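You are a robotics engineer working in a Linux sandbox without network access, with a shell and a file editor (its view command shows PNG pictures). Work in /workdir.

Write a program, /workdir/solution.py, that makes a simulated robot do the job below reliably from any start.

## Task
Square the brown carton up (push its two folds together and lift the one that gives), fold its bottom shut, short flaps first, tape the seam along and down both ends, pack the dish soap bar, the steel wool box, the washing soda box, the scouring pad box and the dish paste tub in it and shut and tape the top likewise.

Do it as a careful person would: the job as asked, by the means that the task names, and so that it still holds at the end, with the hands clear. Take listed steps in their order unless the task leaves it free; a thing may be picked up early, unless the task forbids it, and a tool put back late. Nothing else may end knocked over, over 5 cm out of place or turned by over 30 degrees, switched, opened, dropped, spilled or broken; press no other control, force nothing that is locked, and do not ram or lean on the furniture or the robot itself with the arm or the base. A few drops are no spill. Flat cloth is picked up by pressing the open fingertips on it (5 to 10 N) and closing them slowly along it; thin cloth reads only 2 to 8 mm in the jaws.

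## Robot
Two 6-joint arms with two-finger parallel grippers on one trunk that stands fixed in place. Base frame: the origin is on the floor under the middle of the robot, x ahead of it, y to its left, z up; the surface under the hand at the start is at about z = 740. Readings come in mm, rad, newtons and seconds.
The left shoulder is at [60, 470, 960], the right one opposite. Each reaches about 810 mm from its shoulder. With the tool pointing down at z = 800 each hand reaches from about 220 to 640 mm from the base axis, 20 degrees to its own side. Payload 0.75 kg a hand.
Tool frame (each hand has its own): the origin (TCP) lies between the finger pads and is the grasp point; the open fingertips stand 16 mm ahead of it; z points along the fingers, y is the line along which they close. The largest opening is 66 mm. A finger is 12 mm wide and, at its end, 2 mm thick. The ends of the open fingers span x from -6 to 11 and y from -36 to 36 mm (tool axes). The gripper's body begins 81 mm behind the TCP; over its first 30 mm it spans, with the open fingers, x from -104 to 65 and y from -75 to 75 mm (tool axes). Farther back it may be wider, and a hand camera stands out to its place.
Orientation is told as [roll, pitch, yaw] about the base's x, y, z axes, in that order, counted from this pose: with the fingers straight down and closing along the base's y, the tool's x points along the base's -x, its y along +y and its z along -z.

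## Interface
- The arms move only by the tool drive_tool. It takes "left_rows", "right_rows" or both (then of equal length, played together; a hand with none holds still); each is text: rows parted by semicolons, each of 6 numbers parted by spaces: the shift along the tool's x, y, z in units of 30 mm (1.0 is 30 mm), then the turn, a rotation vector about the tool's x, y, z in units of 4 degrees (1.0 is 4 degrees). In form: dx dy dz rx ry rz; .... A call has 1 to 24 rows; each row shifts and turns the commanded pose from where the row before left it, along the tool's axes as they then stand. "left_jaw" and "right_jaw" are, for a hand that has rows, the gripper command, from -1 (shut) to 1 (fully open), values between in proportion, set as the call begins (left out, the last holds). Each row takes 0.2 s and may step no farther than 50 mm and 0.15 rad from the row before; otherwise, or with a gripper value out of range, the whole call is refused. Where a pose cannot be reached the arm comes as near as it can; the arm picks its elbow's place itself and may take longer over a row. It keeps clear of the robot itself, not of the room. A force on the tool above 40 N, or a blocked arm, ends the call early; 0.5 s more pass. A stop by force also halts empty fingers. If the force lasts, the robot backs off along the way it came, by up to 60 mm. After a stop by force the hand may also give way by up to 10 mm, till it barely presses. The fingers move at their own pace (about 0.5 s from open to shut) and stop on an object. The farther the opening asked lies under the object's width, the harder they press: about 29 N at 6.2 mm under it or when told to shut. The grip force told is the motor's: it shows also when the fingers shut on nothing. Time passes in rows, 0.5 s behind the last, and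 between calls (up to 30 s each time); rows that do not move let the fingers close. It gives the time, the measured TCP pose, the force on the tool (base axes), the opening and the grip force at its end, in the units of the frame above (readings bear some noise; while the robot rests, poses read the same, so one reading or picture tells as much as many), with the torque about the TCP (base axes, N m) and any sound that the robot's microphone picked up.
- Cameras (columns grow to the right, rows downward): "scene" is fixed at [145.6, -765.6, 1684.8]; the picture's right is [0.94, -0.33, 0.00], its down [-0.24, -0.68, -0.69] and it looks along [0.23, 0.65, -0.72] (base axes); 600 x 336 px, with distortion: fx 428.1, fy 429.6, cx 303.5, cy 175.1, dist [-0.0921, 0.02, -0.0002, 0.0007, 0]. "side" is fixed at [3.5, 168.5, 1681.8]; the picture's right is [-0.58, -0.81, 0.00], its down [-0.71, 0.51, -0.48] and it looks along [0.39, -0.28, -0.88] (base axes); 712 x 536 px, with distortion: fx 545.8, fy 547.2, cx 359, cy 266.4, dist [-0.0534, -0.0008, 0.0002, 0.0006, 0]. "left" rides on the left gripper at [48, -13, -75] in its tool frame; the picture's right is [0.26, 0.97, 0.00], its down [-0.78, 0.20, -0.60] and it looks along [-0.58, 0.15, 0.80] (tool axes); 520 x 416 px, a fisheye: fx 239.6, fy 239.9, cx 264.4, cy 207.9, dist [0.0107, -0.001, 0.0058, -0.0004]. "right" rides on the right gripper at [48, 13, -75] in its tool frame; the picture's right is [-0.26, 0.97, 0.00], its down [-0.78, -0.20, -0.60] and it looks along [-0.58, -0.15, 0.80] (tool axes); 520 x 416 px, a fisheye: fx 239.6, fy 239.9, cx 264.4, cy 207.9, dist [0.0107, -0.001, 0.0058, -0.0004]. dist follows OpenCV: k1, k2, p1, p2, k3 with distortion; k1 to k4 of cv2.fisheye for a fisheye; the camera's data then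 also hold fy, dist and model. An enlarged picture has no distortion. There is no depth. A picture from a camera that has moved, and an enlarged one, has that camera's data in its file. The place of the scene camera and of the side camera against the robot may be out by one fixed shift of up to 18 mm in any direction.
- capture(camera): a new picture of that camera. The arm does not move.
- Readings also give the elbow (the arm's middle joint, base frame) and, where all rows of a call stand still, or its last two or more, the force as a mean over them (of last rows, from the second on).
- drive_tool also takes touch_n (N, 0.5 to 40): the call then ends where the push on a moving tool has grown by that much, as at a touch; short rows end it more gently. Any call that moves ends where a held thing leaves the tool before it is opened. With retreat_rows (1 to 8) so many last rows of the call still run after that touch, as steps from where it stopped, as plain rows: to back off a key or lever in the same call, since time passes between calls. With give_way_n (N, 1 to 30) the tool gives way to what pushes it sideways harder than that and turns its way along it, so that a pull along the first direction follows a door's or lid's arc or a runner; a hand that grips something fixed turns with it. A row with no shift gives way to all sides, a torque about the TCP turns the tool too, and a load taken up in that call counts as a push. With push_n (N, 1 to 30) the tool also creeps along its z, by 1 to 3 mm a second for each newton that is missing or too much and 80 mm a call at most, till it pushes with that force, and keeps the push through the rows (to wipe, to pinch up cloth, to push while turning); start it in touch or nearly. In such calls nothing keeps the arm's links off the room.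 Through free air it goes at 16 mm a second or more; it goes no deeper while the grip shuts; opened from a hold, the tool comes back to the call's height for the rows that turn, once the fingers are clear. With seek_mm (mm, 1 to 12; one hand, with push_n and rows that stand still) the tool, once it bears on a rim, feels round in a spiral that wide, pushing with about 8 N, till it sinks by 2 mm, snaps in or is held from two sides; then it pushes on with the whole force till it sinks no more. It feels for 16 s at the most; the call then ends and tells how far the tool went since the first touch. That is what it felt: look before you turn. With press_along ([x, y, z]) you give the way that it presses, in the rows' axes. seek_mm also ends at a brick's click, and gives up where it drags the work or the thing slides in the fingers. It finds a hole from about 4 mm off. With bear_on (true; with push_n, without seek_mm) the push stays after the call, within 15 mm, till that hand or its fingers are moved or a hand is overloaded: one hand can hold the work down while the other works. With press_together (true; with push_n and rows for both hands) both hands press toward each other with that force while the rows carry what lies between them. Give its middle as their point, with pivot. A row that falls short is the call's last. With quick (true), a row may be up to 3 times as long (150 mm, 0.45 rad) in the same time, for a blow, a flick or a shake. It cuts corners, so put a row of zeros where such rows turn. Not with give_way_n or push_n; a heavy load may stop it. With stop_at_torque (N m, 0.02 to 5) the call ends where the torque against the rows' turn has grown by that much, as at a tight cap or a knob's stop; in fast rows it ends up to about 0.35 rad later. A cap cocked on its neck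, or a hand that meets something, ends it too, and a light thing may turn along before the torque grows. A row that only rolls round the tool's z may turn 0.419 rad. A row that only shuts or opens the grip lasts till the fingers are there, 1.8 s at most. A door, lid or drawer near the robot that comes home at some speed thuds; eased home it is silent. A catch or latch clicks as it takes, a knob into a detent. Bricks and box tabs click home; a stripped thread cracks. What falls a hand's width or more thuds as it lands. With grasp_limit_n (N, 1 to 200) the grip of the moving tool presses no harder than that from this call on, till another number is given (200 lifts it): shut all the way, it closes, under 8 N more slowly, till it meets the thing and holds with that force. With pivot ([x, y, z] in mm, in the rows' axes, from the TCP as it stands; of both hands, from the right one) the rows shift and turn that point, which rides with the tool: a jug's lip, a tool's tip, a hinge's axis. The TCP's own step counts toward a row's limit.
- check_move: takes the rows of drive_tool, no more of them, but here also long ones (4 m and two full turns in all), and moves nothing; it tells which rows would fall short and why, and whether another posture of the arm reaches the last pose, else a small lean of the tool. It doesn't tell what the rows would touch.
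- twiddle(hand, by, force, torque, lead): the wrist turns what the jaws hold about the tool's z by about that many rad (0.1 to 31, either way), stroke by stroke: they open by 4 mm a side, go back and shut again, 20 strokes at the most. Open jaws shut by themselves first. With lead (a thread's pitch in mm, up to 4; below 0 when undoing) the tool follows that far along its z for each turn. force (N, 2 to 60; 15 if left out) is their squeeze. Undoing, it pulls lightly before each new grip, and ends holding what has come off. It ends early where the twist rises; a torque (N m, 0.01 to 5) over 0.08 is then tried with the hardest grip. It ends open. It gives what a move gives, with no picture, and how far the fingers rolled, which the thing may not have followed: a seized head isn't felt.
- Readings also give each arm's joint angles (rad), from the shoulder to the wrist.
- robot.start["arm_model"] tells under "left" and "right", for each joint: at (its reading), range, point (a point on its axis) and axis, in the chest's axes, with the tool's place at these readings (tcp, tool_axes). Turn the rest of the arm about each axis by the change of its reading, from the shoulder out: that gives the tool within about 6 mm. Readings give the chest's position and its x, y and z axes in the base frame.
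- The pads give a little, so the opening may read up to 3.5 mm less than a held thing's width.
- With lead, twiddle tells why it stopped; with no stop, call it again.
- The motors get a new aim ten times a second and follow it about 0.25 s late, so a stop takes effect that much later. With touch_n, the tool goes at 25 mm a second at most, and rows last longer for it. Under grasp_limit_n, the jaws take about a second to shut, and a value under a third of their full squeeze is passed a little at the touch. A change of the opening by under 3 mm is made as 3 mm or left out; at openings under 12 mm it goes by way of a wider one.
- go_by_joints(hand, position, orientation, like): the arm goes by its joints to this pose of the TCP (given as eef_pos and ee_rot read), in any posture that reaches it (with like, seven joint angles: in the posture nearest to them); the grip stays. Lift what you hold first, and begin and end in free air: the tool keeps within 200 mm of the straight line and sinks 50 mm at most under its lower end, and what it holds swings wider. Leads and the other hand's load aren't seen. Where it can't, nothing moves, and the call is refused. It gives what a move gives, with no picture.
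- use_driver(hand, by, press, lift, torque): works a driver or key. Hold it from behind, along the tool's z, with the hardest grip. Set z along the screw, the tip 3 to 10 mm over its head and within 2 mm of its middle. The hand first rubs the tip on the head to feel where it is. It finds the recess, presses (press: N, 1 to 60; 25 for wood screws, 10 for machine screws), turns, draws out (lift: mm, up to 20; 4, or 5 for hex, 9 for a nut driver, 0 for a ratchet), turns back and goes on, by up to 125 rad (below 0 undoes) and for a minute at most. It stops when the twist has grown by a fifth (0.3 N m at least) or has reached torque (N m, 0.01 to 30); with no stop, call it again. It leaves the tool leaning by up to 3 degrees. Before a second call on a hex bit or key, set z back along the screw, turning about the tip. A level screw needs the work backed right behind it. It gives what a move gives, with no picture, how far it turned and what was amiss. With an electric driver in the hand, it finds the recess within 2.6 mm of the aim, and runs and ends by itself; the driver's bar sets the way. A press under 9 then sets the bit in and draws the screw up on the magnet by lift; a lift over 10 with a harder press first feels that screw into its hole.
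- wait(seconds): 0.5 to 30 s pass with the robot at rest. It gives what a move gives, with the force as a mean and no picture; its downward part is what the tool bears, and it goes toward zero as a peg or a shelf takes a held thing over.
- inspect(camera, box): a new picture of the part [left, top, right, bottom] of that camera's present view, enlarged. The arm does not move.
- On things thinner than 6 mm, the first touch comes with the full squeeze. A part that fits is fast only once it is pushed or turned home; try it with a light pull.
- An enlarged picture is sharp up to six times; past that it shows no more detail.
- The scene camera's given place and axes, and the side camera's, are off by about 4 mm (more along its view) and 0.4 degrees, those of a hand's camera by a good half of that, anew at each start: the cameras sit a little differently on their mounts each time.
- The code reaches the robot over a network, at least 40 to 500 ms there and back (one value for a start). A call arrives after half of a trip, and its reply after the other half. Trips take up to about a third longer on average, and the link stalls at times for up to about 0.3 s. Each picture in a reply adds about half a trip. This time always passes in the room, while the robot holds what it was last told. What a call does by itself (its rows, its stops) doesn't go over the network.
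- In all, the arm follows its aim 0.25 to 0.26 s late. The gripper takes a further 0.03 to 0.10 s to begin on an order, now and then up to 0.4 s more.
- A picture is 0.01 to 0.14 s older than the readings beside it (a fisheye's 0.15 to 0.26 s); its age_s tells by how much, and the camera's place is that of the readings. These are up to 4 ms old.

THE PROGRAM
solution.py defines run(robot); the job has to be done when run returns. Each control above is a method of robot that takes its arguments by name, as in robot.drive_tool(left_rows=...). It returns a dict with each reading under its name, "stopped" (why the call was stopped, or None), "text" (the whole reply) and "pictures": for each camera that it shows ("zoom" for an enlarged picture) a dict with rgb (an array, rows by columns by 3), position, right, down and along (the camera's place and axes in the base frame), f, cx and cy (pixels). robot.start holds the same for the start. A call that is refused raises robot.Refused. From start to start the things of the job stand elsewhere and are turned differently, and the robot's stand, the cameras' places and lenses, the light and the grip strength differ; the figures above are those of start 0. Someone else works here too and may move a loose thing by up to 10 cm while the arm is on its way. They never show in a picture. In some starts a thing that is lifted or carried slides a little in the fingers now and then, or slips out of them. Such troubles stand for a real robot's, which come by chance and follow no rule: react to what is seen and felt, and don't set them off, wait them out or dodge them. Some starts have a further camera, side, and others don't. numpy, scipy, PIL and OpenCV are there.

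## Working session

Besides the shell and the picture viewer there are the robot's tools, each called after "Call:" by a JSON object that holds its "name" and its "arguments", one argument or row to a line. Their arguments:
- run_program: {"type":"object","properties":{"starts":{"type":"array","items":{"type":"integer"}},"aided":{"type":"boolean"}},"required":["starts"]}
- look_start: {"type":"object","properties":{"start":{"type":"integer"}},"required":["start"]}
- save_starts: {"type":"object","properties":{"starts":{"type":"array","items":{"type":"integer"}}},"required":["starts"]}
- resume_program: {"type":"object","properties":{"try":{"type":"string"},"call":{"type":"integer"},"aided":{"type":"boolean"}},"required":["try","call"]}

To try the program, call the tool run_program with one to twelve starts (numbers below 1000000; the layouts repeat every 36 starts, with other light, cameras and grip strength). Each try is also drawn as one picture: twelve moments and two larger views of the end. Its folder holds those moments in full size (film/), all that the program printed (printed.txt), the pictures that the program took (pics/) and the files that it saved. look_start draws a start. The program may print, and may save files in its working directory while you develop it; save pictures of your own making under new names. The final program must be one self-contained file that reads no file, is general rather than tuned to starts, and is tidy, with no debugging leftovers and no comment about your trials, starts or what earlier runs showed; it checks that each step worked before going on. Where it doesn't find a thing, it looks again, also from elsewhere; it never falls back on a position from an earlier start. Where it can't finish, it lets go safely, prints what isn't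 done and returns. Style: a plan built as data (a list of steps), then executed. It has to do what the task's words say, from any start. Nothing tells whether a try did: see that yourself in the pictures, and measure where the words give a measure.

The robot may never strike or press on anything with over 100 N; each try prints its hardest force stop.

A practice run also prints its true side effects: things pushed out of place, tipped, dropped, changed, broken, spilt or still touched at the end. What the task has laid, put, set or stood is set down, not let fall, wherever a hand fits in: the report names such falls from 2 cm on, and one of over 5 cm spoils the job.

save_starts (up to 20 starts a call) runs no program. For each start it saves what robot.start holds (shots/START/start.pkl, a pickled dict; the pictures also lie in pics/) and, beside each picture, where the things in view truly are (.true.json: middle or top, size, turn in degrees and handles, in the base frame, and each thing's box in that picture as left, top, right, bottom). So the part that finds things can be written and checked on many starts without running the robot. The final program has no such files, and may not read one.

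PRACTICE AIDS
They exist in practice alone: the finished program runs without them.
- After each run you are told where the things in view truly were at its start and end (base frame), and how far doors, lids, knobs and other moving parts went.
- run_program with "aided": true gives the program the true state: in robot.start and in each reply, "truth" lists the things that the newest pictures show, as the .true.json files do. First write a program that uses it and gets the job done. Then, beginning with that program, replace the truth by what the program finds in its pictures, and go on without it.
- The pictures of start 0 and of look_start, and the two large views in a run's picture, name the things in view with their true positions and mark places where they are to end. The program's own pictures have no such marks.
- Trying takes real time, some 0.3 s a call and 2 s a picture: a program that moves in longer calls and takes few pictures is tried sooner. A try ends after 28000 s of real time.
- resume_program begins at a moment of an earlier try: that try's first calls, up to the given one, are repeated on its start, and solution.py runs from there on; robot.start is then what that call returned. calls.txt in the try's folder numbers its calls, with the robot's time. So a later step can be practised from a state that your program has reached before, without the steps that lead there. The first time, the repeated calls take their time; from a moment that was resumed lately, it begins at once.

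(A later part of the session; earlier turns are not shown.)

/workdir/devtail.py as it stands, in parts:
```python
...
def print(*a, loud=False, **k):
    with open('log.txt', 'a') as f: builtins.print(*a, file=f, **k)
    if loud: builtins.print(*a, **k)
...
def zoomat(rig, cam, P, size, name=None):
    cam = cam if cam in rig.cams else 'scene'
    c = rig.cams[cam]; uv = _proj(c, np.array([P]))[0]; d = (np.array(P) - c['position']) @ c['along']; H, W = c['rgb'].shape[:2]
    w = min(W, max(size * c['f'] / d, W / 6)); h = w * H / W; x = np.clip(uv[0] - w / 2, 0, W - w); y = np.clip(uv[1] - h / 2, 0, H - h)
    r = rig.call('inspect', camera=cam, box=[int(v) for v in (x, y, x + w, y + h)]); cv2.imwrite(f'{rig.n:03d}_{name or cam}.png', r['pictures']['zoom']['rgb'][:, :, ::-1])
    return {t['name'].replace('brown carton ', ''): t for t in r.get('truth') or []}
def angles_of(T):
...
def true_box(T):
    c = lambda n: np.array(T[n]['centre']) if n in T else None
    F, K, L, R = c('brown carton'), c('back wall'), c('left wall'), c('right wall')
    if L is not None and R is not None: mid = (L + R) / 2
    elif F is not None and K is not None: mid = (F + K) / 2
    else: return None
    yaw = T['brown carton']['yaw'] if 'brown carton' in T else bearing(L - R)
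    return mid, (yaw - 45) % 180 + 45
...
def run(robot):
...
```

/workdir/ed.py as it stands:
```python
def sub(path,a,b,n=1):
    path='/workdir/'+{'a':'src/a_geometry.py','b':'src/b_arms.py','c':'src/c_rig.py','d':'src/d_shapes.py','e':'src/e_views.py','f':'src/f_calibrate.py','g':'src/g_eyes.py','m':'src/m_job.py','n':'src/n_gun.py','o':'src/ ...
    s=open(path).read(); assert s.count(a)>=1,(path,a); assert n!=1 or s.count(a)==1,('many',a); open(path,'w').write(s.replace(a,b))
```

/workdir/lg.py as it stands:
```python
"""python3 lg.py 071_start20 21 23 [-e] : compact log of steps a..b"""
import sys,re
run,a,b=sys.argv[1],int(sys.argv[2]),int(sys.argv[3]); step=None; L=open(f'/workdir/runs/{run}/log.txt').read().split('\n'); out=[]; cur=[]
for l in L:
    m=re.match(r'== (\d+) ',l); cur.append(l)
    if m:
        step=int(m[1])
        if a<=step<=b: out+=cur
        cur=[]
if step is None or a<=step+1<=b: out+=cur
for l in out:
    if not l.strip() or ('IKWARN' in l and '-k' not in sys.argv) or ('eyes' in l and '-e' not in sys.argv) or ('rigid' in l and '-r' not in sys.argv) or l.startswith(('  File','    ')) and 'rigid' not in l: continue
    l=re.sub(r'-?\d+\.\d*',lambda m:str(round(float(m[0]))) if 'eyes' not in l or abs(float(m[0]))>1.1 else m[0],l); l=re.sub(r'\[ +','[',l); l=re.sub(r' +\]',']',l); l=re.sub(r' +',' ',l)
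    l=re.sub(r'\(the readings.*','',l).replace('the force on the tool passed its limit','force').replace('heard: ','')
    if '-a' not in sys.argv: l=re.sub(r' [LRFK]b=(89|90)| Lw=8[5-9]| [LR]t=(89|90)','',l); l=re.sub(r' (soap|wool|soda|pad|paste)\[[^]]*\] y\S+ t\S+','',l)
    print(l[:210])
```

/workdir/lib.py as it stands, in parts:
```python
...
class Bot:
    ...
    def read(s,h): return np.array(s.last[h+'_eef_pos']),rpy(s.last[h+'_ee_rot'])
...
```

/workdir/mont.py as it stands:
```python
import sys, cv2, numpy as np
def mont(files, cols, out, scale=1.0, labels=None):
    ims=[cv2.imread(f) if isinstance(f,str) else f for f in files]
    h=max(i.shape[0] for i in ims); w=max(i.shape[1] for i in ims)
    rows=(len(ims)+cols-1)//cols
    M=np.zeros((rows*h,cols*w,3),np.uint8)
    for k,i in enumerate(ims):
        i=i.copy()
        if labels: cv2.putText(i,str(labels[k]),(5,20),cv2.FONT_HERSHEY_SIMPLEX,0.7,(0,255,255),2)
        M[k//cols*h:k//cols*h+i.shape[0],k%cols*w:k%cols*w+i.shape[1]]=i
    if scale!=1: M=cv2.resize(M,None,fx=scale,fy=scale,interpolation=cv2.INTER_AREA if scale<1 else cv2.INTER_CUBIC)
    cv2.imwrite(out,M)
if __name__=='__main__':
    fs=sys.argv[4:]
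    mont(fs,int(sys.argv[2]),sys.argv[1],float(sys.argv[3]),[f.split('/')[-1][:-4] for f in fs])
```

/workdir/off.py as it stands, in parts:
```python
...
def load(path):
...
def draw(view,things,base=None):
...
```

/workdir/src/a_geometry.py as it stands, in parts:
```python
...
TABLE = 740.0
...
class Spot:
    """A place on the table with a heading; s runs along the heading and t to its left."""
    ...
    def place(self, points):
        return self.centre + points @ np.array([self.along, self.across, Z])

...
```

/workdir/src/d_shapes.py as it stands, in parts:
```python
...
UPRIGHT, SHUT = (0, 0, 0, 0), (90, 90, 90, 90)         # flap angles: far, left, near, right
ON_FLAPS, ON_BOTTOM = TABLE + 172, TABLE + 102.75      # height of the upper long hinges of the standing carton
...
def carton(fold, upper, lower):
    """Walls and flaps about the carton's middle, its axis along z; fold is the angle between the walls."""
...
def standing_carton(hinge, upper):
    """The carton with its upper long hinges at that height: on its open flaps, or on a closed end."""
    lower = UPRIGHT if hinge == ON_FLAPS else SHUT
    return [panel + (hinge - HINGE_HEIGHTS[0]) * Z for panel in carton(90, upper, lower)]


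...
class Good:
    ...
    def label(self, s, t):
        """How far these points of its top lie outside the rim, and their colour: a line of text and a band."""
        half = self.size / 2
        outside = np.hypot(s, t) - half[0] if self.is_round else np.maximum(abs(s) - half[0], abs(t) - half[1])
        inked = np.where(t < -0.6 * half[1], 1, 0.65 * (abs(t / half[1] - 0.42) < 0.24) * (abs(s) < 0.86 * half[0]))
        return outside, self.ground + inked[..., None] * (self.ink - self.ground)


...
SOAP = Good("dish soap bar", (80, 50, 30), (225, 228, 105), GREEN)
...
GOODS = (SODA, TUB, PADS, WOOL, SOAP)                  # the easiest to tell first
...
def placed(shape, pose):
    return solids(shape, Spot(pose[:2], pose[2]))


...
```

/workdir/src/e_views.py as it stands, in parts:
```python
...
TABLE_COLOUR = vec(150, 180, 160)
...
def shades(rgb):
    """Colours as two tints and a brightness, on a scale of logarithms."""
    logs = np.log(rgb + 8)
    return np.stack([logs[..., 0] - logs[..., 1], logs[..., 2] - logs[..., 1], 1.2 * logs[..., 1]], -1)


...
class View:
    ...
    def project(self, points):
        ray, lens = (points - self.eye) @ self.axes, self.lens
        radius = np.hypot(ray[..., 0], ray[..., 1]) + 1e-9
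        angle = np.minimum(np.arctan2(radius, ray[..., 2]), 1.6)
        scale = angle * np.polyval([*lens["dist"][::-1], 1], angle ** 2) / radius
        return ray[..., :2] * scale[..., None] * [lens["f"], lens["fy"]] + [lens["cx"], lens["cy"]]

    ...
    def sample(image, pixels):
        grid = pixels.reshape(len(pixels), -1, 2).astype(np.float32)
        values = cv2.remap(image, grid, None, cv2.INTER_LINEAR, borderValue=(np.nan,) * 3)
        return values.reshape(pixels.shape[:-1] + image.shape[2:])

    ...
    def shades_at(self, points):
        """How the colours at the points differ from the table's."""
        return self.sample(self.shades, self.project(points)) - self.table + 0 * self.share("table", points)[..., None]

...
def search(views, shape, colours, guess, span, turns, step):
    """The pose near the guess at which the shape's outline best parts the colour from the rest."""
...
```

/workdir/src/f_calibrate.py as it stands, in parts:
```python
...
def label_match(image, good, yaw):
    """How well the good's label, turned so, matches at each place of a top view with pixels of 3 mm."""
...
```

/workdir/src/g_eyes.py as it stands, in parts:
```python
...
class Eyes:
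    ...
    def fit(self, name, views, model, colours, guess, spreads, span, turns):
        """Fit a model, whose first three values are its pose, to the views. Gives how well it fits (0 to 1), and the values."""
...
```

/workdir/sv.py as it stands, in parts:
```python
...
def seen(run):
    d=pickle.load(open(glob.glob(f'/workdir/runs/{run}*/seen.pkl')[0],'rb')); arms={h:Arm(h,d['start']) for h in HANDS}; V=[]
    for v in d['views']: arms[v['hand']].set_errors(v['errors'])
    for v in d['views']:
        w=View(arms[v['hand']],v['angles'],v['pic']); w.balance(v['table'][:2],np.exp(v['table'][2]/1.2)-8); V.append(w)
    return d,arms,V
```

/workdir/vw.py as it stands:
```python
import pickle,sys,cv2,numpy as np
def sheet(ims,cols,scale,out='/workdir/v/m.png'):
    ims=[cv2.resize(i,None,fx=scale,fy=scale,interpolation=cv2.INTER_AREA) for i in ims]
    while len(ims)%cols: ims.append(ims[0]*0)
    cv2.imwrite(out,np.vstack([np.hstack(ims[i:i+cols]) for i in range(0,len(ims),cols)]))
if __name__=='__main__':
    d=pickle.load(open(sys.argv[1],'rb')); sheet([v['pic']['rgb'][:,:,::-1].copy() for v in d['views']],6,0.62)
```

```bash
cd /workdir && cat sv.py; cat off.py | head -40; cat src/f_calibrate.py
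```

```text
# offline access to a run's seen.pkl
exec(open('/workdir/off.py').read())
def seen(run):
    d=pickle.load(open(glob.glob(f'/workdir/runs/{run}*/seen.pkl')[0],'rb')); arms={h:Arm(h,d['start']) for h in HANDS}; V=[]
    for v in d['views']: arms[v['hand']].set_errors(v['errors'])
    for v in d['views']:
        w=View(arms[v['hand']],v['angles'],v['pic']); w.balance(v['table'][:2],np.exp(v['table'][2]/1.2)-8); V.append(w)
    return d,arms,V
import pickle,glob,time,sys
for f in sorted(glob.glob('/workdir/src/*.py')): exec(compile(open(f).read(),f,'exec'))
np.set_printoptions(precision=1,suppress=True,linewidth=190)
from vw import sheet
def load(path):
    d=pickle.load(open(path,'rb')); arms={h:Arm(h,d['start']) for h in HANDS}; V=[]
    class Fake(Rig):
        def __init__(s): s.arms=arms
    rig=Fake()
    for v in d['views']:
        rig.now=v['now']; w=View(arms[v['hand']],rig.angles(v['hand']),v['pic']); w.tag=v['tag']; w.way=v.get('way'); w.tc=w.table_colour(); V.append(w)
    for h in HANDS:
        t=np.median([w.tc[0] for w in V if w.arm.name==h and w.tc],axis=0)
        for w in V:
            if w.arm.name==h: w.balance(t,w.tc[1] if w.tc else 180)
    return d,arms,V
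def draw(view,things,base=None):
    im=cv2.resize(view.lens['rgb'][:,:,::-1] if base is None else base,None,fx=2,fy=2,interpolation=cv2.INTER_CUBIC)
    for bodies,col in things:
        pairs,shares,out=outline(bodies,view.eye,6); P=view.project(between(corners_of(bodies),pairs,shares))
        for p in P: cv2.circle(im,tuple(np.int32(np.clip(p*2+.5,-99,9999)*8)),8,(255,0,255),-1,cv2.LINE_AA,3)
        m,_=match(view,bodies,col,3)
        for p in m[2]: cv2.circle(im,tuple(np.int32((p*2+.5)*8)),6,(255,0,0),-1,cv2.LINE_AA,3)
    return im


def calibrate(views, arms, things, rough):
    """Find the errors of the arms that make all views agree on the things, each (shape, colours, pose).

    Gives their poses, and the least share of a thing's edge points that agree.
    """
    def unpack(values):
        for hand, errors in zip(HANDS, values[:34].reshape(2, 17)):
            arms[hand].set_errors(errors)
        for view in views:
            view.locate()
        return [placed(shape, pose) for (shape, _, _), pose in zip(things, values[34:].reshape(-1, 3))]

    def errors(values):
        corners = [corners_of(bodies) for bodies in unpack(values)]
        return np.concatenate([misses(view, corners[k], matches) for view, k, matches, _ in matched])

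    def roughly(view, shape, colours, pose):
        pose, score = search([view], shape, colours, pose, 63, (-8, -4, 0, 4, 8), 7)
        return [part[:999 * (score > 0.2)] for part in match(view, placed(shape, pose), colours, 10)[0]]

    poses = np.concatenate([pose for _, _, pose in things])
    values, prior = np.r_[arms["left"].errors, arms["right"].errors, poses], np.r_[np.zeros(34), poses]
    scales = np.r_[np.tile(ARM_ERRORS, 2), np.tile([50, 50, 10], len(things))]
    if rough:
        matched = [(view, k, roughly(view, *thing), 0) for view in views for k, thing in enumerate(things)]
        values = adjust(errors, values, scales, 5, prior)
    for reach in (10, 5) if rough else (10, 5, 3):
        matched = [(view, k, *match(view, bodies, things[k][1], reach)) for k, bodies in enumerate(unpack(values)) for view in views]
        values = adjust(errors, values, scales, reach / 3, prior)
    tally = np.zeros((len(things), 2))
    corners = [corners_of(bodies) for bodies in unpack(values)]
    for view, k, matches, count in matched:
        tally[k] += (abs(misses(view, corners[k], matches)) < 2.5).sum(), count + 1
    return values[34:].reshape(-1, 3), (tally[:, 0] / tally[:, 1]).min()


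def bare_table(views):
    """Which points of the table's map show its bare top in most of the views."""
    shares = np.ma.masked_invalid([view.share("table", MAP) for view in views])
    return np.ma.median(shares, axis=0).filled(0) > 0.5


def label_match(image, good, yaw):
    """How well the good's label, turned so, matches at each place of a top view with pixels of 3 mm."""
    x, y = np.meshgrid(np.arange(-51, 52, 3.0), np.arange(-51, 52, 3.0))
    outside, colour = good.label(x * cos(yaw) + y * sin(yaw), y * cos(yaw) - x * sin(yaw))
    window = (outside < 4 * good.is_round).astype(np.float32)
    pattern = (shades(colour) - shades(TABLE_COLOUR)) * (outside < 0)[..., None]
    pattern = ((pattern - pattern[window > 0].mean(0) / 2) * window[..., None]).astype(np.float32)
    sums = cv2.filter2D(image, -1, window)[17:-17, 17:-17]
    level = sums / window.sum() / 2
    power = cv2.matchTemplate((image ** 2).sum(2), window, cv2.TM_CCORR) - 1.5 * (level * sums).sum(2)
    product = cv2.matchTemplate(image, pattern, cv2.TM_CCORR) - level @ pattern.sum((0, 1))
    return product / np.sqrt((abs(power) + 0.5) * (pattern ** 2).sum())


def spot_good(views, good, middle, span, others, foot=TABLE):
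    """The pose within the span of the middle at which the good's label and outline fit best, and how well (0 to 1)."""
    xs, ys = (np.arange(m - span - 51, m + span + 52, 3.0) for m in middle[:2])
    grid = np.stack(np.meshgrid(xs, ys, foot + good.size[2]), -1)[:, :, 0]
    layers = np.array([view.shades_at(grid) for view in views])
    for view, layer in zip(views, layers):
        layer[struck(others, view.eye, grid.reshape(-1, 3), 1).reshape(grid.shape[:2])] = np.nan
    image = np.ma.median(np.ma.masked_invalid(layers), axis=0).filled(0).astype(np.float32)
    scores = np.array([label_match(image, good, yaw) for yaw in range(0, 10 if good.is_round else 360, 10)])
    fits, grid = [], grid[17:-17, 17:-17]
    scores[:, covered(others, grid)] = -1
    for _ in range(2 + span // 35):
        turned, row, column = np.unravel_index(scores.argmax(), scores.shape)
        place = grid[row, column]
        nearest = sorted(views, key=lambda view: np.linalg.norm(view.eye - place))[:4]
        pose, share, count = refine(nearest, lambda values: placed(good.shape(foot), values), "not table",
                                    vec(*place[:2], 10 * turned), vec(4, 4, 6), others)
        fits.append((0.6 * scores.max() + 0.4 * share * min(1, count / 40), *pose))
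        scores[:, np.linalg.norm(grid - place, axis=2) < 35] = -1
    return vec(*max(fits)[1:]), max(fits)[0]
```

```bash
cd /workdir && cat > t6.py <<'E'
exec(open('/workdir/sv.py').read())
d,arms,V=seen('072_start657')
ims=[]
for tag,n,vs,f in d['finds']:
    if n in (218,223) and f[0][3]>80:
        for i in vs:
            if i not in [x[0] for x in ims]:
                v=V[i]; im=draw(v,[(placed(standing_carton(ON_FLAPS,f[0][3:]),f[0][:3]),'card')]); ims.append((i,im))
cv2.imwrite('v/a.png',cv2.resize(np.hstack([x[1] for x in ims]),None,fx=.62,fy=.62,interpolation=cv2.INTER_AREA))
E
python3 t6.py; grep -h "standing carton:" runs/072*/log.txt | python3 -c "
import sys,re,numpy as np
from collections import defaultdict
S=[]
for l in sys.stdin:
    m=re.search(r'\] ([\d.]+) (\d+)',l); S.append(float(m[1]))
print(np.histogram(S,np.arange(.3,1.01,.05)))"
```

```text
(array([ 0,  0,  0,  0,  4,  4,  7,  2,  9,  8,  7, 30, 59, 77]), array([0.3 , 0.35, 0.4 , 0.45, 0.5 , 0.55, 0.6 , 0.65, 0.7 , 0.75, 0.8 ,
       0.85, 0.9 , 0.95, 1.  ]))
```

View /workdir/v/a.png

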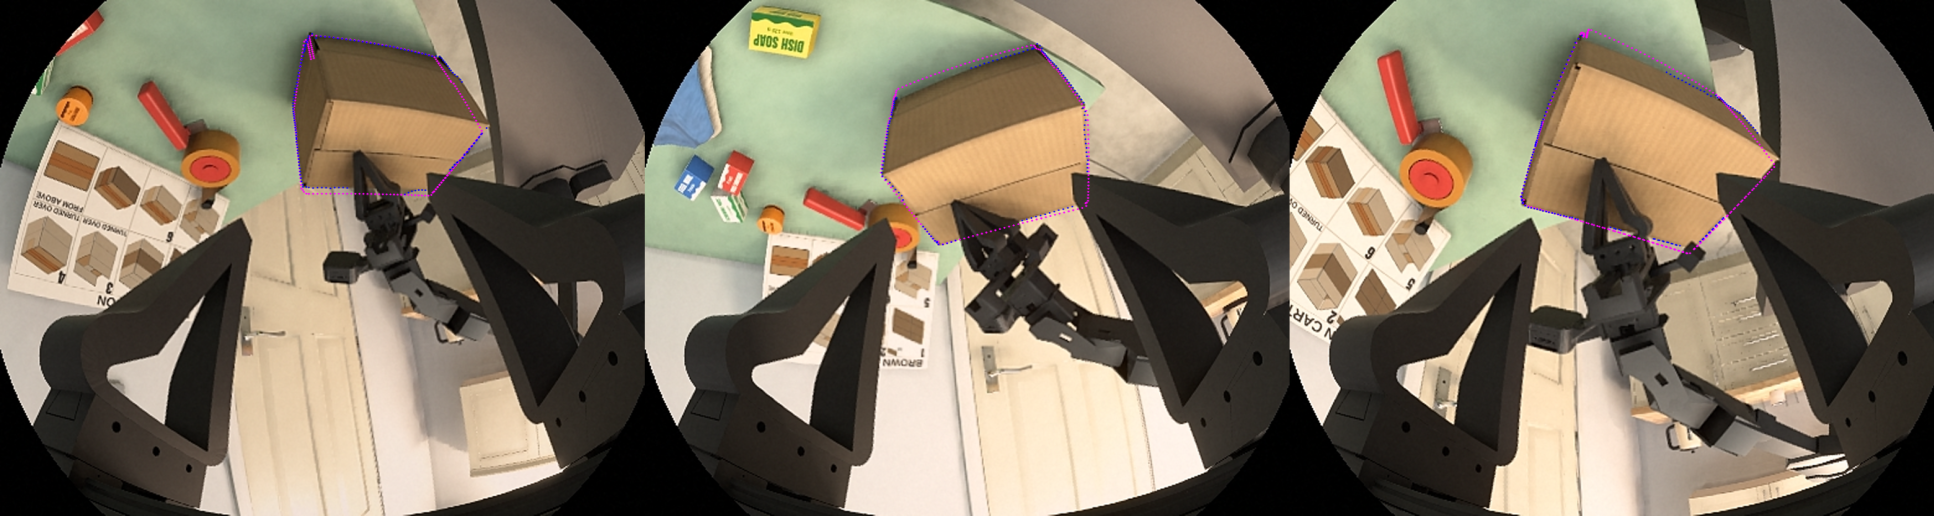

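```bash
cd /workdir && cat > lw.py <<'E'
"""python3 lw.py 072 : true left wall angle at the end of each step"""
import pickle,sys,glob,re,numpy as np
class U(pickle.Unpickler):
    def find_class(s,m,n):
        try: return super().find_class(m,n)
        except Exception: return type(n,(),{})
for r in sorted(glob.glob(f'/workdir/runs/{sys.argv[1]}_*')):
    d=U(open(r+'/seen.pkl','rb')).load(); ends=[(int(a),int(b)) for a,b in re.findall(r'== (\d+) .* done at call (\d+)',open(r+'/log.txt').read())]
    W=[(n,t['now']) for n,T in d['truth'] for t in T if t['name'].endswith('left wall') and 'now' in t]
    print(r[-8:],' '.join(f"{s}:{next((w for n,w in W[::-1] if n<=c),0):.0f}" for s,c in ends if s in (3,4,5,7,9,11,12,13,18,19,20,22,24,27)))
E
python3 lw.py 072; python3 lg.py 072_start657 4 7 -a | cut -c1-220 | head -14
```

```text
start361 3:92 4:84 5:90 7:87 9:87 11:87 12:87 13:87 18:87 19:87 20:87 22:87 24:87 27:87
start430 3:92 4:84 5:88 7:87 9:87 11:87 12:87 13:87 18:87 19:87 20:87 22:87 24:87 27:87
start447 3:92 4:83 5:88 7:87 9:87 11:87 12:87 13:87 18:87 19:87 20:87 22:87 24:87 27:87
start492 3:92 4:82 5:88 7:87 9:87 11:87 12:87 13:87 18:87 19:87 20:87 22:87 24:87 27:87
start514 
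start545 3:92 4:88 5:89 7:88
start598 3:92 4:88 5:89 7:87 9:87 11:87 12:87 13:87 18:87 19:87 20:87 22:87 24:87 27:87
start620 3:92 4:83 5:88 7:87 9:87 11:87 12:87 13:87 18:87 19:87 20:87 22:87 24:87 27:87
start657 3:92 4:89 5:88 7:87 9:87 11:87 12:87 13:87 18:87 19:87 20:87 22:87 24:87 27:87
start704 3:92 4:88 5:89 7:87 9:87 11:87 12:87 13:87 18:87 19:87 20:87 22:87 24:87 27:87
start749 3:92 4:87 5:88 7:87 9:87 11:87 12:87 13:87 18:87 19:87 20:87 22:87 24:87 27:87
start769 3:92 4:84 5:89 7:87 9:87 11:87 12:87 13:87 13:87 13:87
#156 pinched: l[321 8 891] d[2 -4 5] F[0 3 5] w6 Kb=-9 box[414 -16 814] 87 tilt0
== 4 stand it bottom up done at call 163 t=326
#170 over: l[347 85 882] d[1 3 1] F[5 -16 7] w0 r[347 -77 879] d[1 0 -1] F[6 16 6] w0 Lb=148 Rb=148 box[345 4 861] 90
== 5 fold the short bottom flaps done at call 175 t=360
#184 swung: r[574 -201 771] d[-1 0 -1] F[9 1 -4] w66 Lb=90 Rb=89 box[344 4 861] 90
== 6 lay the tape gun ready for the bottom done at call 188 t=382
#200 turned: l[372 81 955] d[0 -2 2] F[-1 0 2] w2 Lb=90 Rb=89 box[342 10 862] 136
#205 right folded: l[378 85 954] d[6 2 4] F[2 0 21] w2 r[312 19 916] d[1 2 1] F[-2 -1 19] w0 Fb=90 Lb=90 Rb=90 Ft=6 box[348 14 861] 137
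#212 left folded: l[358 33 913] d[0 1 -2] F[4 1 19] w0 r[313 19 916] d[2 2 1] F[-1 -3 20] w0 Kb=90 Fb=90 Lb=90 Rb=90 Ft=10 box[345 11 861] 137
#216 held: l[384 -29 913] d[1 0 -1] F[7 -5 12] w0 r[276 -16 1015] d[-3 -1 -5] F[2 5 -3] w0 Kb=90 Fb=90 Lb=90 Rb=90 box[344 10 861] 136
TROUBLE in 7 fold the long bottom flaps : the standing carton was not found call 223 t=440
#224 trouble: l[384 -28 914] d[1 1 0] F[6 -4 8] w0 Kb=90 Fb=90 Lb=90 Rb=90 box[344 10 861] 136
Could not fold the long bottom flaps: the standing carton was not found
#235 left folded: l[350 48 913] d[-3 3 -2] F[2 0 19] w0 r[315 37 917] d[3 0 2] F[0 0 20] w0 Kb=90 Fb=90 Lb=90 Rb=90 Kt=3 box[344 30 861] 136
```

```bash
cd /workdir && python3 - <<'E'
from ed import sub
sub('d','''def standing_carton(hinge, upper):''','''def standing_carton(hinge, upper, fold=90):''')
sub('d','''for panel in carton(90, upper, lower)]''','''for panel in carton(fold, upper, lower)]''')
E
cat > t6.py <<'E'
exec(open('/workdir/sv.py').read())
import multiprocessing as mp
class E(Eyes):
    def __init__(s): pass
def one(run):
    d,arms,V=seen(run); out=[]; done=set(); e=E()
    for tag,n,vs,f in d['finds']:
        if tag!='standing carton' or n in done: continue
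        done.add(n); f=max([x[3] for x in d['finds'] if x[1]==n and x[0]==tag],key=lambda f:f[1])
        if f[1]>0.88: continue
        T={t['name'].replace('brown carton ',''):t for t in [T for k,T in d['truth'] if k<=n][-1]}
        if 'left wall' not in T or 'right wall' not in T: continue
        c=(np.array(T['left wall']['centre'])+T['right wall']['centre'])/2; hinge=ON_FLAPS if c[2]>830 else ON_BOTTOM
        views=[V[i] for i in vs]; g=np.r_[c[:2]+[5,-5],f[0][2]+2,np.round(f[0][3:])]
        a=e.fit('',views,lambda *x:standing_carton(hinge,x),'card',g,[10]*4,35,9)
        b=e.fit('',views,lambda *x:standing_carton(hinge,x[:4],x[4]),'card',np.r_[g,90],[10]*4+[3],35,9)
        out.append(f"{run[-3:]} {n} v{len(vs)} {np.int32(f[0][3:])} was {f[1]:.2f} {f[0][:2]-c[:2]} | {a[0]:.2f} {a[1][:2]-c[:2]} | {b[0]:.2f} {b[1][:2]-c[:2]} fold {b[1][7]:.1f}")
    return out
for o in mp.Pool(2).imap(one,[f'072_start{s}' for s in (361,430,447,492,545,598,620,657,704,749,769)]): print(*o,sep='\n')
E
time python3 t6.py
```

```text
361 197 v2 [ 0  0  0 -2] was 0.88 [-0.9 -2.9] | 0.87 [-0.9 -2.8] | 0.96 [-1.1  2.2] fold 95.4
361 254 v1 [ 0 90 93 90] was 0.86 [-2.5  3.8] | 0.86 [-2.5  3.8] | 0.85 [-1.5  2.4] fold 91.9
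361 263 v1 [90 89 90 90] was 0.65 [ 6.5 10.9] | 0.65 [ 6.4 10.9] | 0.73 [3.4 7.8] fold 93.7
361 332 v2 [86 89 90 89] was 0.87 [-1.5  2.2] | 0.87 [-1.5  2.3] | 0.90 [-1.3  2.1] fold 92.2
430 204 v2 [1 0 0 0] was 0.87 [ 7.1 -2.4] | 0.87 [ 7.1 -2.4] | 0.95 [6.8 2.7] fold 95.3
430 259 v1 [ 0 87 92 90] was 0.77 [6.5 4.9] | 0.77 [6.5 4.9] | 0.79 [7.4 3.7] fold 91.7
430 368 v2 [0 5 0 0] was 0.82 [7.1 5. ] | 0.82 [7.1 5.1] | 0.87 [7.1 2.6] fold 87.3
447 169 v2 [ 1  0  0 -1] was 0.86 [-2.1 -6.3] | 0.87 [-2.1 -6.3] | 0.95 [-2.1 -0.9] fold 96.2
447 231 v1 [ 0 90 91 90] was 0.74 [-3.2  0.2] | 0.73 [-3.2  0.1] | 0.76 [-2.1 -1.3] fold 92.1
447 243 v1 [90 89 88 90] was 0.70 [3.  3.8] | 0.70 [3.1 3.8] | 0.82 [1.7 2.8] fold 93.0
447 312 v2 [85 89 87 90] was 0.87 [-3.  -1.2] | 0.87 [-3.  -1.2] | 0.88 [-2.7 -0.9] fold 92.1
492 186 v2 [ 1  0  0 -3] was 0.80 [  4.5 -12.1] | 0.81 [  4.3 -12.3] | 0.92 [ 4.5 -4.8] fold 97.4
492 244 v1 [ 1 90 91 90] was 0.74 [ 3.3 -2.1] | 0.74 [ 3.5 -2.1] | 0.76 [ 4.2 -3.5] fold 92.2
492 255 v1 [90 90 90 90] was 0.83 [ 4.7 -6.8] | 0.83 [ 4.6 -6.8] | 0.86 [ 5.4 -5.6] fold 92.2
492 325 v2 [83 90 88 90] was 0.85 [ 3.4 -3.9] | 0.86 [ 3.4 -4. ] | 0.87 [ 4.4 -4.7] fold 92.5
492 371 v2 [ 2  0 -2  3] was 0.88 [ 7.5 -4.6] | 0.86 [ 7.6 -4.6] | 0.97 [ 5.2 -4.5] fold 87.4
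492 454 v1 [ 2 19 -2  0] was 0.80 [ 2.9 -4.6] | 0.82 [ 2.9 -4.6] | 0.82 [ 3.9 -3.9] fold 87.9
492 494 v2 [ 1 23  0  0] was 0.83 [ 3.8 -5.5] | 0.83 [ 3.9 -5.4] | 0.83 [ 4.7 -4.5] fold 87.4
545 230 v1 [ 1 90 92 90] was 0.75 [-6.6 -1.1] | 0.75 [-6.6 -1.2] | 0.75 [-5.3 -2.6] fold 92.1
545 304 v2 [82 90 86 90] was 0.86 [-5.7 -2.8] | 0.87 [-5.7 -2.8] | 0.87 [-5.2 -3. ] fold 91.6
598 219 v1 [90 90 90 90] was 0.78 [7.7 2.5] | 0.77 [8.  2.7] | 0.89 [8.  3.3] fold 92.7
598 286 v2 [85 89 90 89] was 0.86 [5.3 0.7] | 0.86 [5.2 0.8] | 0.88 [5.7 0.6] fold 92.2
620 215 v2 [ 1 -2  0 -1] was 0.83 [-2.9 -7.4] | 0.83 [-2.9 -7.4] | 0.94 [-2.8 -0.5] fold 96.9
620 270 v1 [ 0 90 93 90] was 0.72 [-4.   0.6] | 0.71 [-4.   0.5] | 0.77 [-2.9 -1. ] fold 92.1
620 282 v1 [90 89 87 90] was 0.72 [1.3 3.6] | 0.72 [1.4 3.6] | 0.81 [-0.1  2.7] fold 93.1
657 209 v1 [ 1 90 92 90] was 0.77 [1.6 1.5] | 0.77 [1.6 1.6] | 0.81 [2.4 0.2] fold 91.8
657 218 v1 [90 89 90 90] was 0.64 [12.5  8.1] | 0.69 [ 3.6 -1.9] | 0.71 [8.9 4.5] fold 93.8
657 223 v2 [90 90 90 90] was 0.61 [4.  2.3] | 0.61 [4.1 2.3] | 0.68 [ 2.6 -0.2] fold 92.5
657 229 v2 [54 89 54 89] was 0.79 [ 2.6 -0.6] | 0.76 [ 2.6 -0.6] | 0.78 [ 2.5 -0.3] fold 91.8
657 241 v1 [90 89 86 90] was 0.87 [ 4.3 -0.3] | 0.86 [ 4.4 -0.4] | 0.89 [4.2 0.5] fold 91.9
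704 169 v1 [ 0 90 92 89] was 0.72 [1.4 0.3] | 0.73 [1.4 0.1] | 0.73 [ 2.4 -0.9] fold 92.1
704 181 v1 [89 89 90 90] was 0.87 [ 2.7 -0.9] | 0.87 [ 2.7 -0.9] | 0.89 [ 2.9 -0.1] fold 92.3
704 273 v2 [ 0 -4  1 -1] was 0.86 [2.8 2. ] | 0.85 [2.7 1.9] | 0.91 [ 2.7 -0.5] fold 87.3
704 323 v1 [-3  3  0  0] was 0.88 [ 0.4 -1.5] | 0.88 [ 0.5 -1.6] | 0.88 [ 2.2 -0.7] fold 87.6
749 183 v1 [ 0 90 92 90] was 0.75 [-1.9  0.2] | 0.76 [-1.9  0.3] | 0.77 [-1.1 -1.2] fold 91.8
749 193 v1 [90 89 90 90] was 0.88 [ 0.3 -0.9] | 0.87 [ 0.4 -0.8] | 0.91 [ 0.6 -0.1] fold 92.5
769 238 v2 [ 0 -2  0 -1] was 0.79 [-1.1 -4.1] | 0.79 [-1.1 -4.1] | 0.94 [-1.2  2.2] fold 96.0
769 279 v1 [ 0 90 92 90] was 0.74 [-2.6  3.8] | 0.73 [-2.6  3.8] | 0.72 [-1.8  2.7] fold 91.6
769 360 v2 [85 89 90 89] was 0.87 [-2.3  2.4] | 0.86 [-2.5  2.5] | 0.89 [-1.6  2. ] fold 92.3
real	0m56.134s
user	1m30.331s
sys	0m11.594s
```

```bash
cd /workdir && python3 - <<'E'
from ed import sub
sub('d','''def standing_carton(hinge, upper, fold=90):
    """The carton with its upper long hinges at that height: on its open flaps, or on a closed end."""
    lower = UPRIGHT if hinge == ON_FLAPS else SHUT''','''def standing_carton(hinge, upper, fold=90, far_foot=0, near_foot=0):
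    """The carton with its upper long hinges at that height: on its open flaps, which may lean, or on a closed end."""
    lower = (far_foot, 0, near_foot, 0) if hinge == ON_FLAPS else SHUT''')
E
sed -i "s/a=e.fit('',views,lambda \*x:standing_carton(hinge,x),'card',g,\[10\]\*4,35,9)/a=e.fit('',views,lambda *x:standing_carton(hinge,x[:4],*x[4:]),'card',np.r_[g,90,0,0],[10]*4+[3,5,5],35,9)/; s/if f\[1\]>0.88/if f[1]>0.8/; s/fold {b\[1\]\[7\]:.1f}/{a[1][7:]}/" t6.py; python3 t6.py
```

```text
361 263 v1 [90 89 90 90] was 0.65 [ 6.5 10.9] | 1.02 [-1.   2.4] | 0.73 [3.4 7.8] [91.8  0.   9.1]
430 259 v1 [ 0 87 92 90] was 0.77 [6.5 4.9] | 1.01 [7.5 3.7] | 0.79 [7.4 3.7] [91.9  8.9 -0.1]
447 231 v1 [ 0 90 91 90] was 0.74 [-3.2  0.2] | 0.99 [-2. -1.] | 0.76 [-2.1 -1.3] [92.2  6.6  0. ]
447 243 v1 [90 89 88 90] was 0.70 [3.  3.8] | 1.00 [-1.5 -1. ] | 0.82 [1.7 2.8] [91.9  0.   5.9]
492 186 v2 [ 1  0  0 -3] was 0.80 [  4.5 -12.1] | 0.93 [ 4.3 -4.7] | 0.92 [ 4.5 -4.8] [97.6 -0.6  2.7]
492 244 v1 [ 1 90 91 90] was 0.74 [ 3.3 -2.1] | 0.98 [ 4.4 -3.4] | 0.76 [ 4.2 -3.5] [92.4  9.   0. ]
492 454 v1 [ 2 19 -2  0] was 0.80 [ 2.9 -4.6] | 0.82 [ 3.9 -3.9] | 0.82 [ 3.9 -3.9] [87.9  0.   0. ]
545 230 v1 [ 1 90 92 90] was 0.75 [-6.6 -1.1] | 0.98 [-5.3 -2.2] | 0.75 [-5.3 -2.6] [92.   6.9  0. ]
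598 219 v1 [90 90 90 90] was 0.78 [7.7 2.5] | 1.00 [ 5.3 -0.1] | 0.89 [8.  3.3] [91.8  0.   4.7]
620 270 v1 [ 0 90 93 90] was 0.72 [-4.   0.6] | 0.96 [-2.6 -0.4] | 0.77 [-2.9 -1. ] [92.2  5.3  0. ]
620 282 v1 [90 89 87 90] was 0.72 [1.3 3.6] | 1.01 [-3.1 -1.2] | 0.81 [-0.1  2.7] [91.9  0.   6. ]
657 209 v1 [ 1 90 92 90] was 0.77 [1.6 1.5] | 1.01 [2.6 0.9] | 0.81 [2.4 0.2] [91.9  5.1  0. ]
657 218 v1 [90 89 90 90] was 0.64 [12.5  8.1] | 0.98 [ 3.9 -1.4] | 0.71 [8.9 4.5] [91.6  0.  10.3]
657 223 v2 [90 90 90 90] was 0.61 [4.  2.3] | 0.95 [2.8 0. ] | 0.68 [ 2.6 -0.2] [92.6  0.  10. ]
657 229 v2 [54 89 54 89] was 0.79 [ 2.6 -0.6] | 0.80 [ 2.5 -0.2] | 0.78 [ 2.5 -0.3] [91.9  1.2  1. ]
704 169 v1 [ 0 90 92 89] was 0.72 [1.4 0.3] | 0.97 [ 2.5 -0.7] | 0.73 [ 2.4 -0.9] [92.2  8.6  0. ]
749 183 v1 [ 0 90 92 90] was 0.75 [-1.9  0.2] | 1.01 [-1.1 -1.2] | 0.77 [-1.1 -1.2] [91.9  9.3  0. ]
769 238 v2 [ 0 -2  0 -1] was 0.79 [-1.1 -4.1] | 0.94 [-1.2  2.1] | 0.94 [-1.2  2.2] [95.9  0.7  2.5]
769 279 v1 [ 0 90 92 90] was 0.74 [-2.6  3.8] | 0.99 [-1.7  2.9] | 0.72 [-1.8  2.7] [91.7  9.1  0. ]
```

```bash
cd /workdir && cat > gs.py <<'E'
"""python3 gs.py 072 : scores of the goods finder against the truth"""
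import pickle,sys,glob,numpy as np
from collections import defaultdict
class U(pickle.Unpickler):
    def find_class(s,m,n):
        try: return super().find_class(m,n)
        except Exception: return type(n,(),{})
G=defaultdict(list)
for r in sorted(sum((glob.glob(f'/workdir/runs/{a}_*') for a in sys.argv[1:]),[])):
    d=U(open(r+'/seen.pkl','rb')).load()
    for tag,n,vs,f in d['finds']:
        if tag.split()[-1] in ('bar','box','tub'):
            t=[t for k,T in d['truth'] if k<=n for t in T if t['name']==tag.replace('last ','')]
            if t and not t[-1].get('tilt',0)>20: G[tag,len(vs)>3,np.linalg.norm(np.array(t[-1]['centre'][:2])-f[0][:2])<14].append(round(float(f[1]),2))
for k in sorted(G): print(k,len(G[k]),sorted(G[k])[:7],np.median(G[k]),max(G[k]))
E
python3 gs.py 072
cat > t7.py <<'E'
exec(open('/workdir/sv.py').read())
T={g.name:[] for g in GOODS}
for s in (361,430,447,492,598,620,657,704,749):
    d,arms,V=seen(f'072_start{s}')
    for tag,n,vs,f in d['finds']:
        if tag in T and len(vs)==1 and f[1]>.58:
            g=next(g for g in GOODS if g.name==tag); x,y=np.meshgrid(np.arange(-50,50.1,.5),np.arange(35,-35.1,-.5)); P=Spot(f[0][:2],f[0][2]).place(np.stack([x,y,0*x+TABLE+g.size[2]],-1))
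            v=V[vs[0]]; T[tag].append((np.nan_to_num(v.sample(v.rgb,v.project(P))),f[1]))
rows=[]
for g in GOODS:
    L=sorted(T[g.name],key=lambda t:t[1]); L=[L[i] for i in np.linspace(0,len(L)-1,7).astype(int)]
    x,y=np.meshgrid(np.arange(-50,50.1,.5),np.arange(35,-35.1,-.5)); o,c=g.label(x,y)
    rows.append(np.hstack([cv2.putText(np.ascontiguousarray(i[...,::-1].astype(np.uint8)),f'{s:.2f}',(2,12),0,.45,(0,0,0),1) for i,s in L]+[(c*(o<0)[...,None])[...,::-1].astype(np.uint8)]))
cv2.imwrite('v/a.png',np.vstack(rows))
E
python3 t7.py
```

```text
('dish paste tub', False, np.False_) 1 [0.05] 0.05 0.05
('dish paste tub', False, np.True_) 36 [0.49, 0.49, 0.56, 0.56, 0.56, 0.56, 0.56] 0.635 0.74
('dish paste tub', True, np.True_) 26 [0.72, 0.73, 0.73, 0.73, 0.73, 0.74, 0.75] 0.77 0.83
('dish soap bar', False, np.True_) 16 [0.6, 0.62, 0.62, 0.65, 0.68, 0.76, 0.78] 0.815 0.91
('dish soap bar', True, np.True_) 13 [0.58, 0.67, 0.69, 0.69, 0.71, 0.71, 0.72] 0.72 0.81
('scouring pad box', False, np.False_) 1 [0.36] 0.36 0.36
('scouring pad box', False, np.True_) 61 [0.54, 0.54, 0.55, 0.55, 0.55, 0.55, 0.55] 0.62 0.86
('scouring pad box', True, np.True_) 26 [0.58, 0.65, 0.66, 0.67, 0.68, 0.68, 0.68] 0.71 0.8
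('steel wool box', False, np.False_) 1 [0.17] 0.17 0.17
('steel wool box', False, np.True_) 19 [0.63, 0.72, 0.74, 0.76, 0.76, 0.76, 0.78] 0.85 0.9
('steel wool box', True, np.True_) 26 [0.68, 0.69, 0.72, 0.74, 0.74, 0.77, 0.78] 0.84 0.87
('washing soda box', False, np.True_) 20 [0.81, 0.82, 0.84, 0.85, 0.86, 0.86, 0.86] 0.875 0.92
('washing soda box', True, np.True_) 26 [0.81, 0.81, 0.82, 0.82, 0.83, 0.83, 0.83] 0.84 0.91
```

View /workdir/v/a.png

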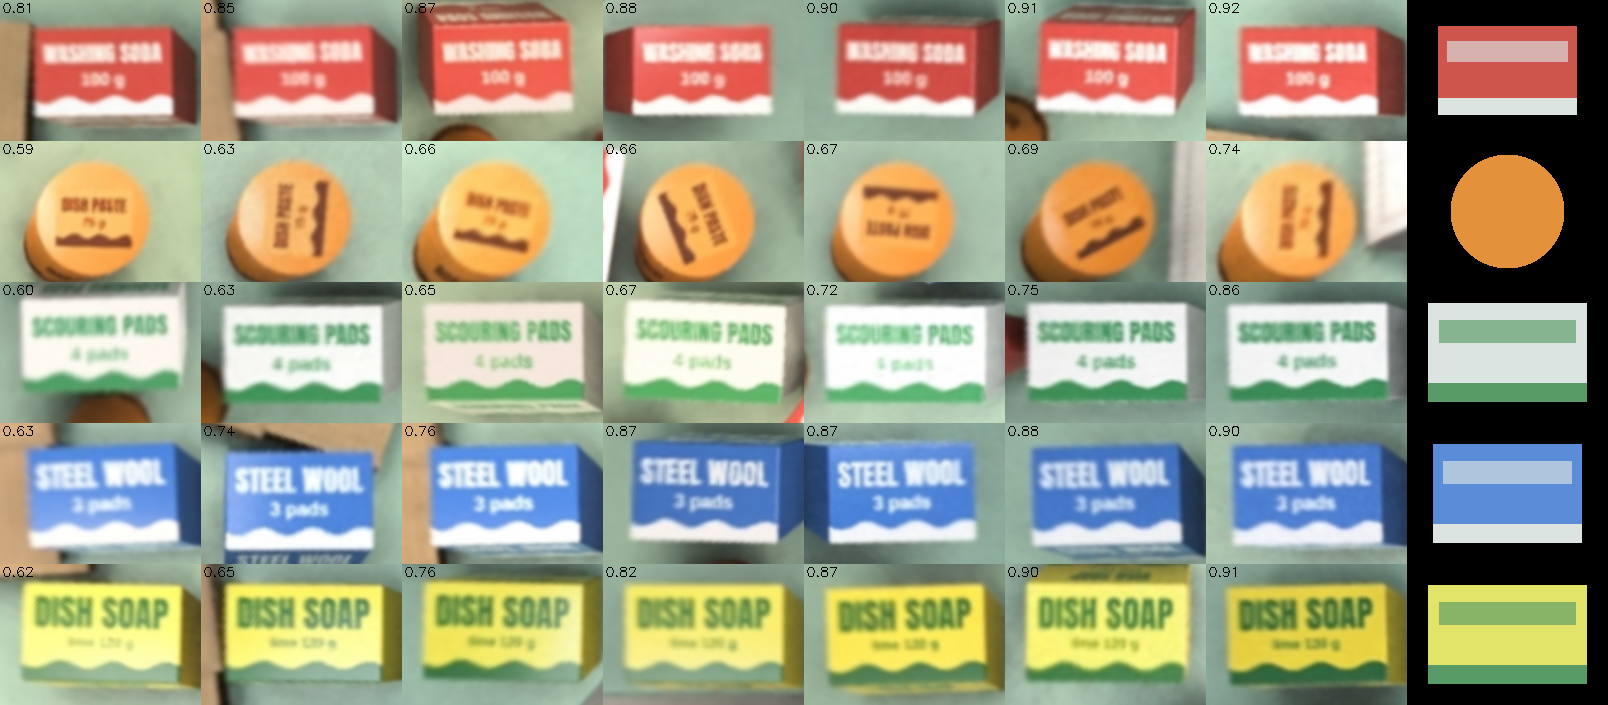

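```bash
cd /workdir && sed -i "s/if np.linalg.norm(np.array(t\['centre'\]\[:2\])-p\[:2\])<30 and k in byn and k!=tag/if k in byn and k!=tag and np.linalg.norm(np.array(t['centre'][:2])-p[:2])<30/" t8.py && time python3 t8.py
```

```text
washing soda b 0 | T20 ncc 0.85 sh 0.68 .6:0.83 .75:0.87 | near29 ncc 0.66 sh 0.23 .6:0.46 .75:0.52 | other6 ncc 0.58 sh 0.17 .6:0.38 .75:0.44 | F45 ncc 0.75 sh 0.29 .6:0.56 .75:0.62
washing soda b 1 | T26 ncc 0.79 sh 0.71 .6:0.81 .75:0.82 | near3 ncc 0.68 sh 0.34 .6:0.54 .75:0.59 | other1 ncc 0.59 sh 0.44 .6:0.53 .75:0.55 | F230 ncc 0.77 sh 0.62 .6:0.69 .75:0.71
dish paste tub 0 | T20 ncc 0.75 sh 0.28 .6:0.59 .75:0.67 | near29 ncc 0.57 sh 0.01 .6:0.34 .75:0.43 | other1 ncc 0.44 sh 0.10 .6:0.31 .75:0.36 | F50 ncc 0.67 sh 0.03 .6:0.40 .75:0.50
dish paste tub 1 | T26 ncc 0.76 sh 0.68 .6:0.76 .75:0.78 | near24 ncc 0.68 sh 0.25 .6:0.45 .75:0.54 | other20 ncc 0.54 sh 0.40 .6:0.46 .75:0.47 | F190 ncc 0.70 sh 0.12 .6:0.44 .75:0.54
scouring pad b 0 | T32 ncc 0.77 sh 0.18 .6:0.59 .75:0.68 | near58 ncc 0.68 sh 0.30 .6:0.47 .75:0.53 | other1 ncc 0.28 sh 0.13 .6:0.22 .75:0.24 | F69 ncc 0.57 sh 0.03 .6:0.34 .75:0.43
scouring pad b 1 | T26 ncc 0.80 sh 0.39 .6:0.66 .75:0.72 | near32 ncc 0.60 sh 0.31 .6:0.48 .75:0.53 | other3 ncc 0.55 sh 0.77 .6:0.64 .75:0.60 | F199 ncc 0.60 sh 0.07 .6:0.36 .75:0.45
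steel wool box 0 | T19 ncc 0.78 sh 0.39 .6:0.65 .75:0.72 | near25 ncc 0.55 sh 0.33 .6:0.43 .75:0.47 | F51 ncc 0.75 sh 0.30 .6:0.56 .75:0.63
steel wool box 1 | T26 ncc 0.81 sh 0.58 .6:0.73 .75:0.76 | near14 ncc 0.59 sh 0.37 .6:0.50 .75:0.53 | F220 ncc 0.76 sh 0.40 .6:0.62 .75:0.67
dish soap bar  0 | T16 ncc 0.47 sh 0.45 .6:0.61 .75:0.56 | near47 ncc 0.56 sh 0.27 .6:0.42 .75:0.46 | F17 ncc 0.45 sh 0.20 .6:0.32 .75:0.35
dish soap bar  1 | T13 ncc 0.61 sh 0.54 .6:0.62 .75:0.64 | near38 ncc 0.51 sh 0.43 .6:0.47 .75:0.47 | other34 ncc 0.47 sh 0.85 .6:0.56 .75:0.49 | F45 ncc 0.45 sh 0.15 .6:0.28 .75:0.34
real	6m25.220s
user	11m21.363s
sys	0m13.339s
```

```bash
cd /workdir && cat > t7.py <<'E'
exec(open('/workdir/sv.py').read())
np.set_printoptions(precision=2,suppress=True,linewidth=200)
A={g.name:[] for g in GOODS}
for s in (361,430,447,492,514,598,620,657,704,749,769):
    d,arms,V=seen(f'072_start{s}')
    for tag,n,vs,f in d['finds']:
        if tag in A and len(vs)==1 and f[1]>.58:
            g=next(g for g in GOODS if g.name==tag); x,y=np.meshgrid(np.arange(-51,52,3.),np.arange(-51,52,3.)); P=Spot(f[0][:2],f[0][2]).place(np.stack([x,y,0*x+TABLE+g.size[2]],-1))
            im=V[vs[0]].shades_at(P); o,c=g.label(x,y); ink=((c-g.ground)@(g.ink-g.ground))/((g.ink-g.ground)@(g.ink-g.ground)); m=(o<-2)&np.isfinite(im[...,0])
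            k=np.linalg.lstsq(np.c_[np.ones(m.sum()),ink[m]],im[m],rcond=None)[0]; A[tag].append(np.r_[k[0],k.sum(0)])
            if g is SOAP: print(s,n,round(f[1],2),k[0],k.sum(0),round(m.sum()/(o<-2).sum(),2),round(float(label_match(cv2.GaussianBlur(np.nan_to_num(im).astype(np.float32),(0,0),.7),g,0)[0,0]),2))
for g in GOODS:
    a=np.median(A[g.name],axis=0); inv=lambda v:np.exp(np.array([v[0],0,v[1]])+v[2]/1.2)-8; t=shades(np.array(TABLE_COLOUR,float))
    print(g.name,'model',shades(g.ground)-t,shades(g.ink)-t,'seen',a,'rgb',inv(a[:3]+t).round(),inv(a[3:]+t).round())
E
python3 t7.py
```

```text
361 126 0.62 [ 0.1  -0.2   0.18] [-0.1  -0.22 -0.15] 1.0 0.59
361 379 0.9 [ 0.11 -0.58  0.26] [-0.27 -0.52 -0.3 ] 1.0 0.92
430 138 0.81 [ 0.14 -0.31  0.17] [-0.17 -0.26 -0.23] 1.0 0.78
430 386 0.89 [ 0.16 -0.67  0.35] [-0.26 -0.54 -0.23] 1.0 0.89
447 360 0.82 [ 0.15 -0.52  0.33] [-0.07 -0.3  -0.07] 1.0 0.84
492 119 0.65 [ 0.16 -0.5   0.3 ] [-0.06 -0.22 -0.11] 1.0 0.75
492 373 0.91 [ 0.23 -0.91  0.16] [-0.28 -0.49 -0.48] 1.0 0.91
514 125 0.6 [ 0.15 -0.1   0.12] [-0.13 -0.22 -0.16] 1.0 0.5
598 334 0.84 [ 0.15 -0.65  0.27] [-0.18 -0.4  -0.27] 1.0 0.88
620 148 0.62 [ 0.11 -0.42  0.2 ] [-0.07 -0.27 -0.17] 1.0 0.78
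620 398 0.9 [ 0.2  -0.79  0.23] [-0.25 -0.44 -0.39] 1.0 0.92
657 365 0.68 [ 0.11 -0.34  0.13] [-0.18 -0.43 -0.28] 1.0 0.78
704 287 0.87 [ 0.18 -0.76  0.29] [-0.14 -0.47 -0.25] 1.0 0.9
749 305 0.76 [ 0.15 -0.57  0.26] [-0.15 -0.35 -0.23] 1.0 0.84
769 169 0.78 [ 0.2  -0.65  0.31] [-0.09 -0.29 -0.16] 1.0 0.82
769 407 0.91 [ 0.22 -0.94  0.42] [-0.28 -0.51 -0.24] 1.0 0.95
washing soda box model [ 1.   -0.   -0.84] [0.14 0.1  0.27] seen [ 0.93  0.03 -0.72  0.24  0.11  0.2 ] rgb [212.  95.  87.] [230. 214. 213.]
dish paste tub model [ 0.51 -0.56 -0.1 ] [ 0.59 -0.15 -0.91] seen [ 0.44 -0.44 -0.25  0.53 -0.49 -0.37] rgb [191. 145.  80.] [189. 130.  68.]
scouring pad box model [0.14 0.1  0.27] [-0.36 -0.28 -0.17] seen [ 0.1   0.07  0.4  -0.3  -0.18 -0.08] rgb [237. 255. 245.] [102. 168. 123.]
steel wool box model [-0.24  0.52 -0.29] [0.14 0.1  0.27] seen [-0.24  0.53 -0.33  0.14  0.14  0.35] rgb [ 86. 135. 209.] [235. 243. 250.]
dish soap bar model [ 0.16 -0.62  0.27] [-0.36 -0.28 -0.17] seen [ 0.15 -0.57  0.26 -0.16 -0.37 -0.23] rgb [221. 226. 110.] [103. 147.  88.]
```

```bash
cd /workdir && for s in 361 430 447 492 598 620 657 704 749; do echo -n "$s: "; grep -h " down: " runs/072_start$s/log.txt | grep -v "set down" | grep -o " d\[[^]]*\]" | tr -d '\n' | sed 's/\.[0-9 ]//g; s/  */ /g'; echo; done; python3 mont.py v/a.png 5 0.5 $(for s in 361 430 447 492 598 620 657 704 749; do ls runs/072_start$s/*n_let_go.png | tail -1; done) runs/072_start749/372_n_down.png
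```

```text
361:  d[ 4 -0 4] d[4 0 5] d[ 4 -0 6] d[0 2 0] d[0 1 2]
430:  d[0 0 4] d[1 2 3] d[1 1 3] d[2 1 7] d[0 2 3]
447:  d[-0 1 -0] d[-0 -2 0] d[0 1 1] d[ 0 0 -0] d[-1 2 3]
492:  d[3 0 2] d[ 4 -2 2] d[3 1 2] d[2 0 2] d[0 0 2]
598:  d[ 4 2 -0] d[ 4 -1 1] d[ 5 -0 2] d[ 0 -0 2] d[-0 2 3]
620:  d[ 1 -0 2] d[0 3 5] d[ 1 0 -0] d[0 1 0] d[-0 -0 4]
657:  d[ 1 -0 2] d[ 2 -0 0] d[ 1 -1 4] d[1 0 4] d[ 1 -0 4]
704:  d[1 0 4] d[ 0 -0 -0] d[ 0 -1 3] d[0 1 5] d[-0 0 3]
749:  d[ 2 -1 4] d[ 2 -1 5] d[10 0 18] d[ 0 -0 5] d[-0 1 6]
```

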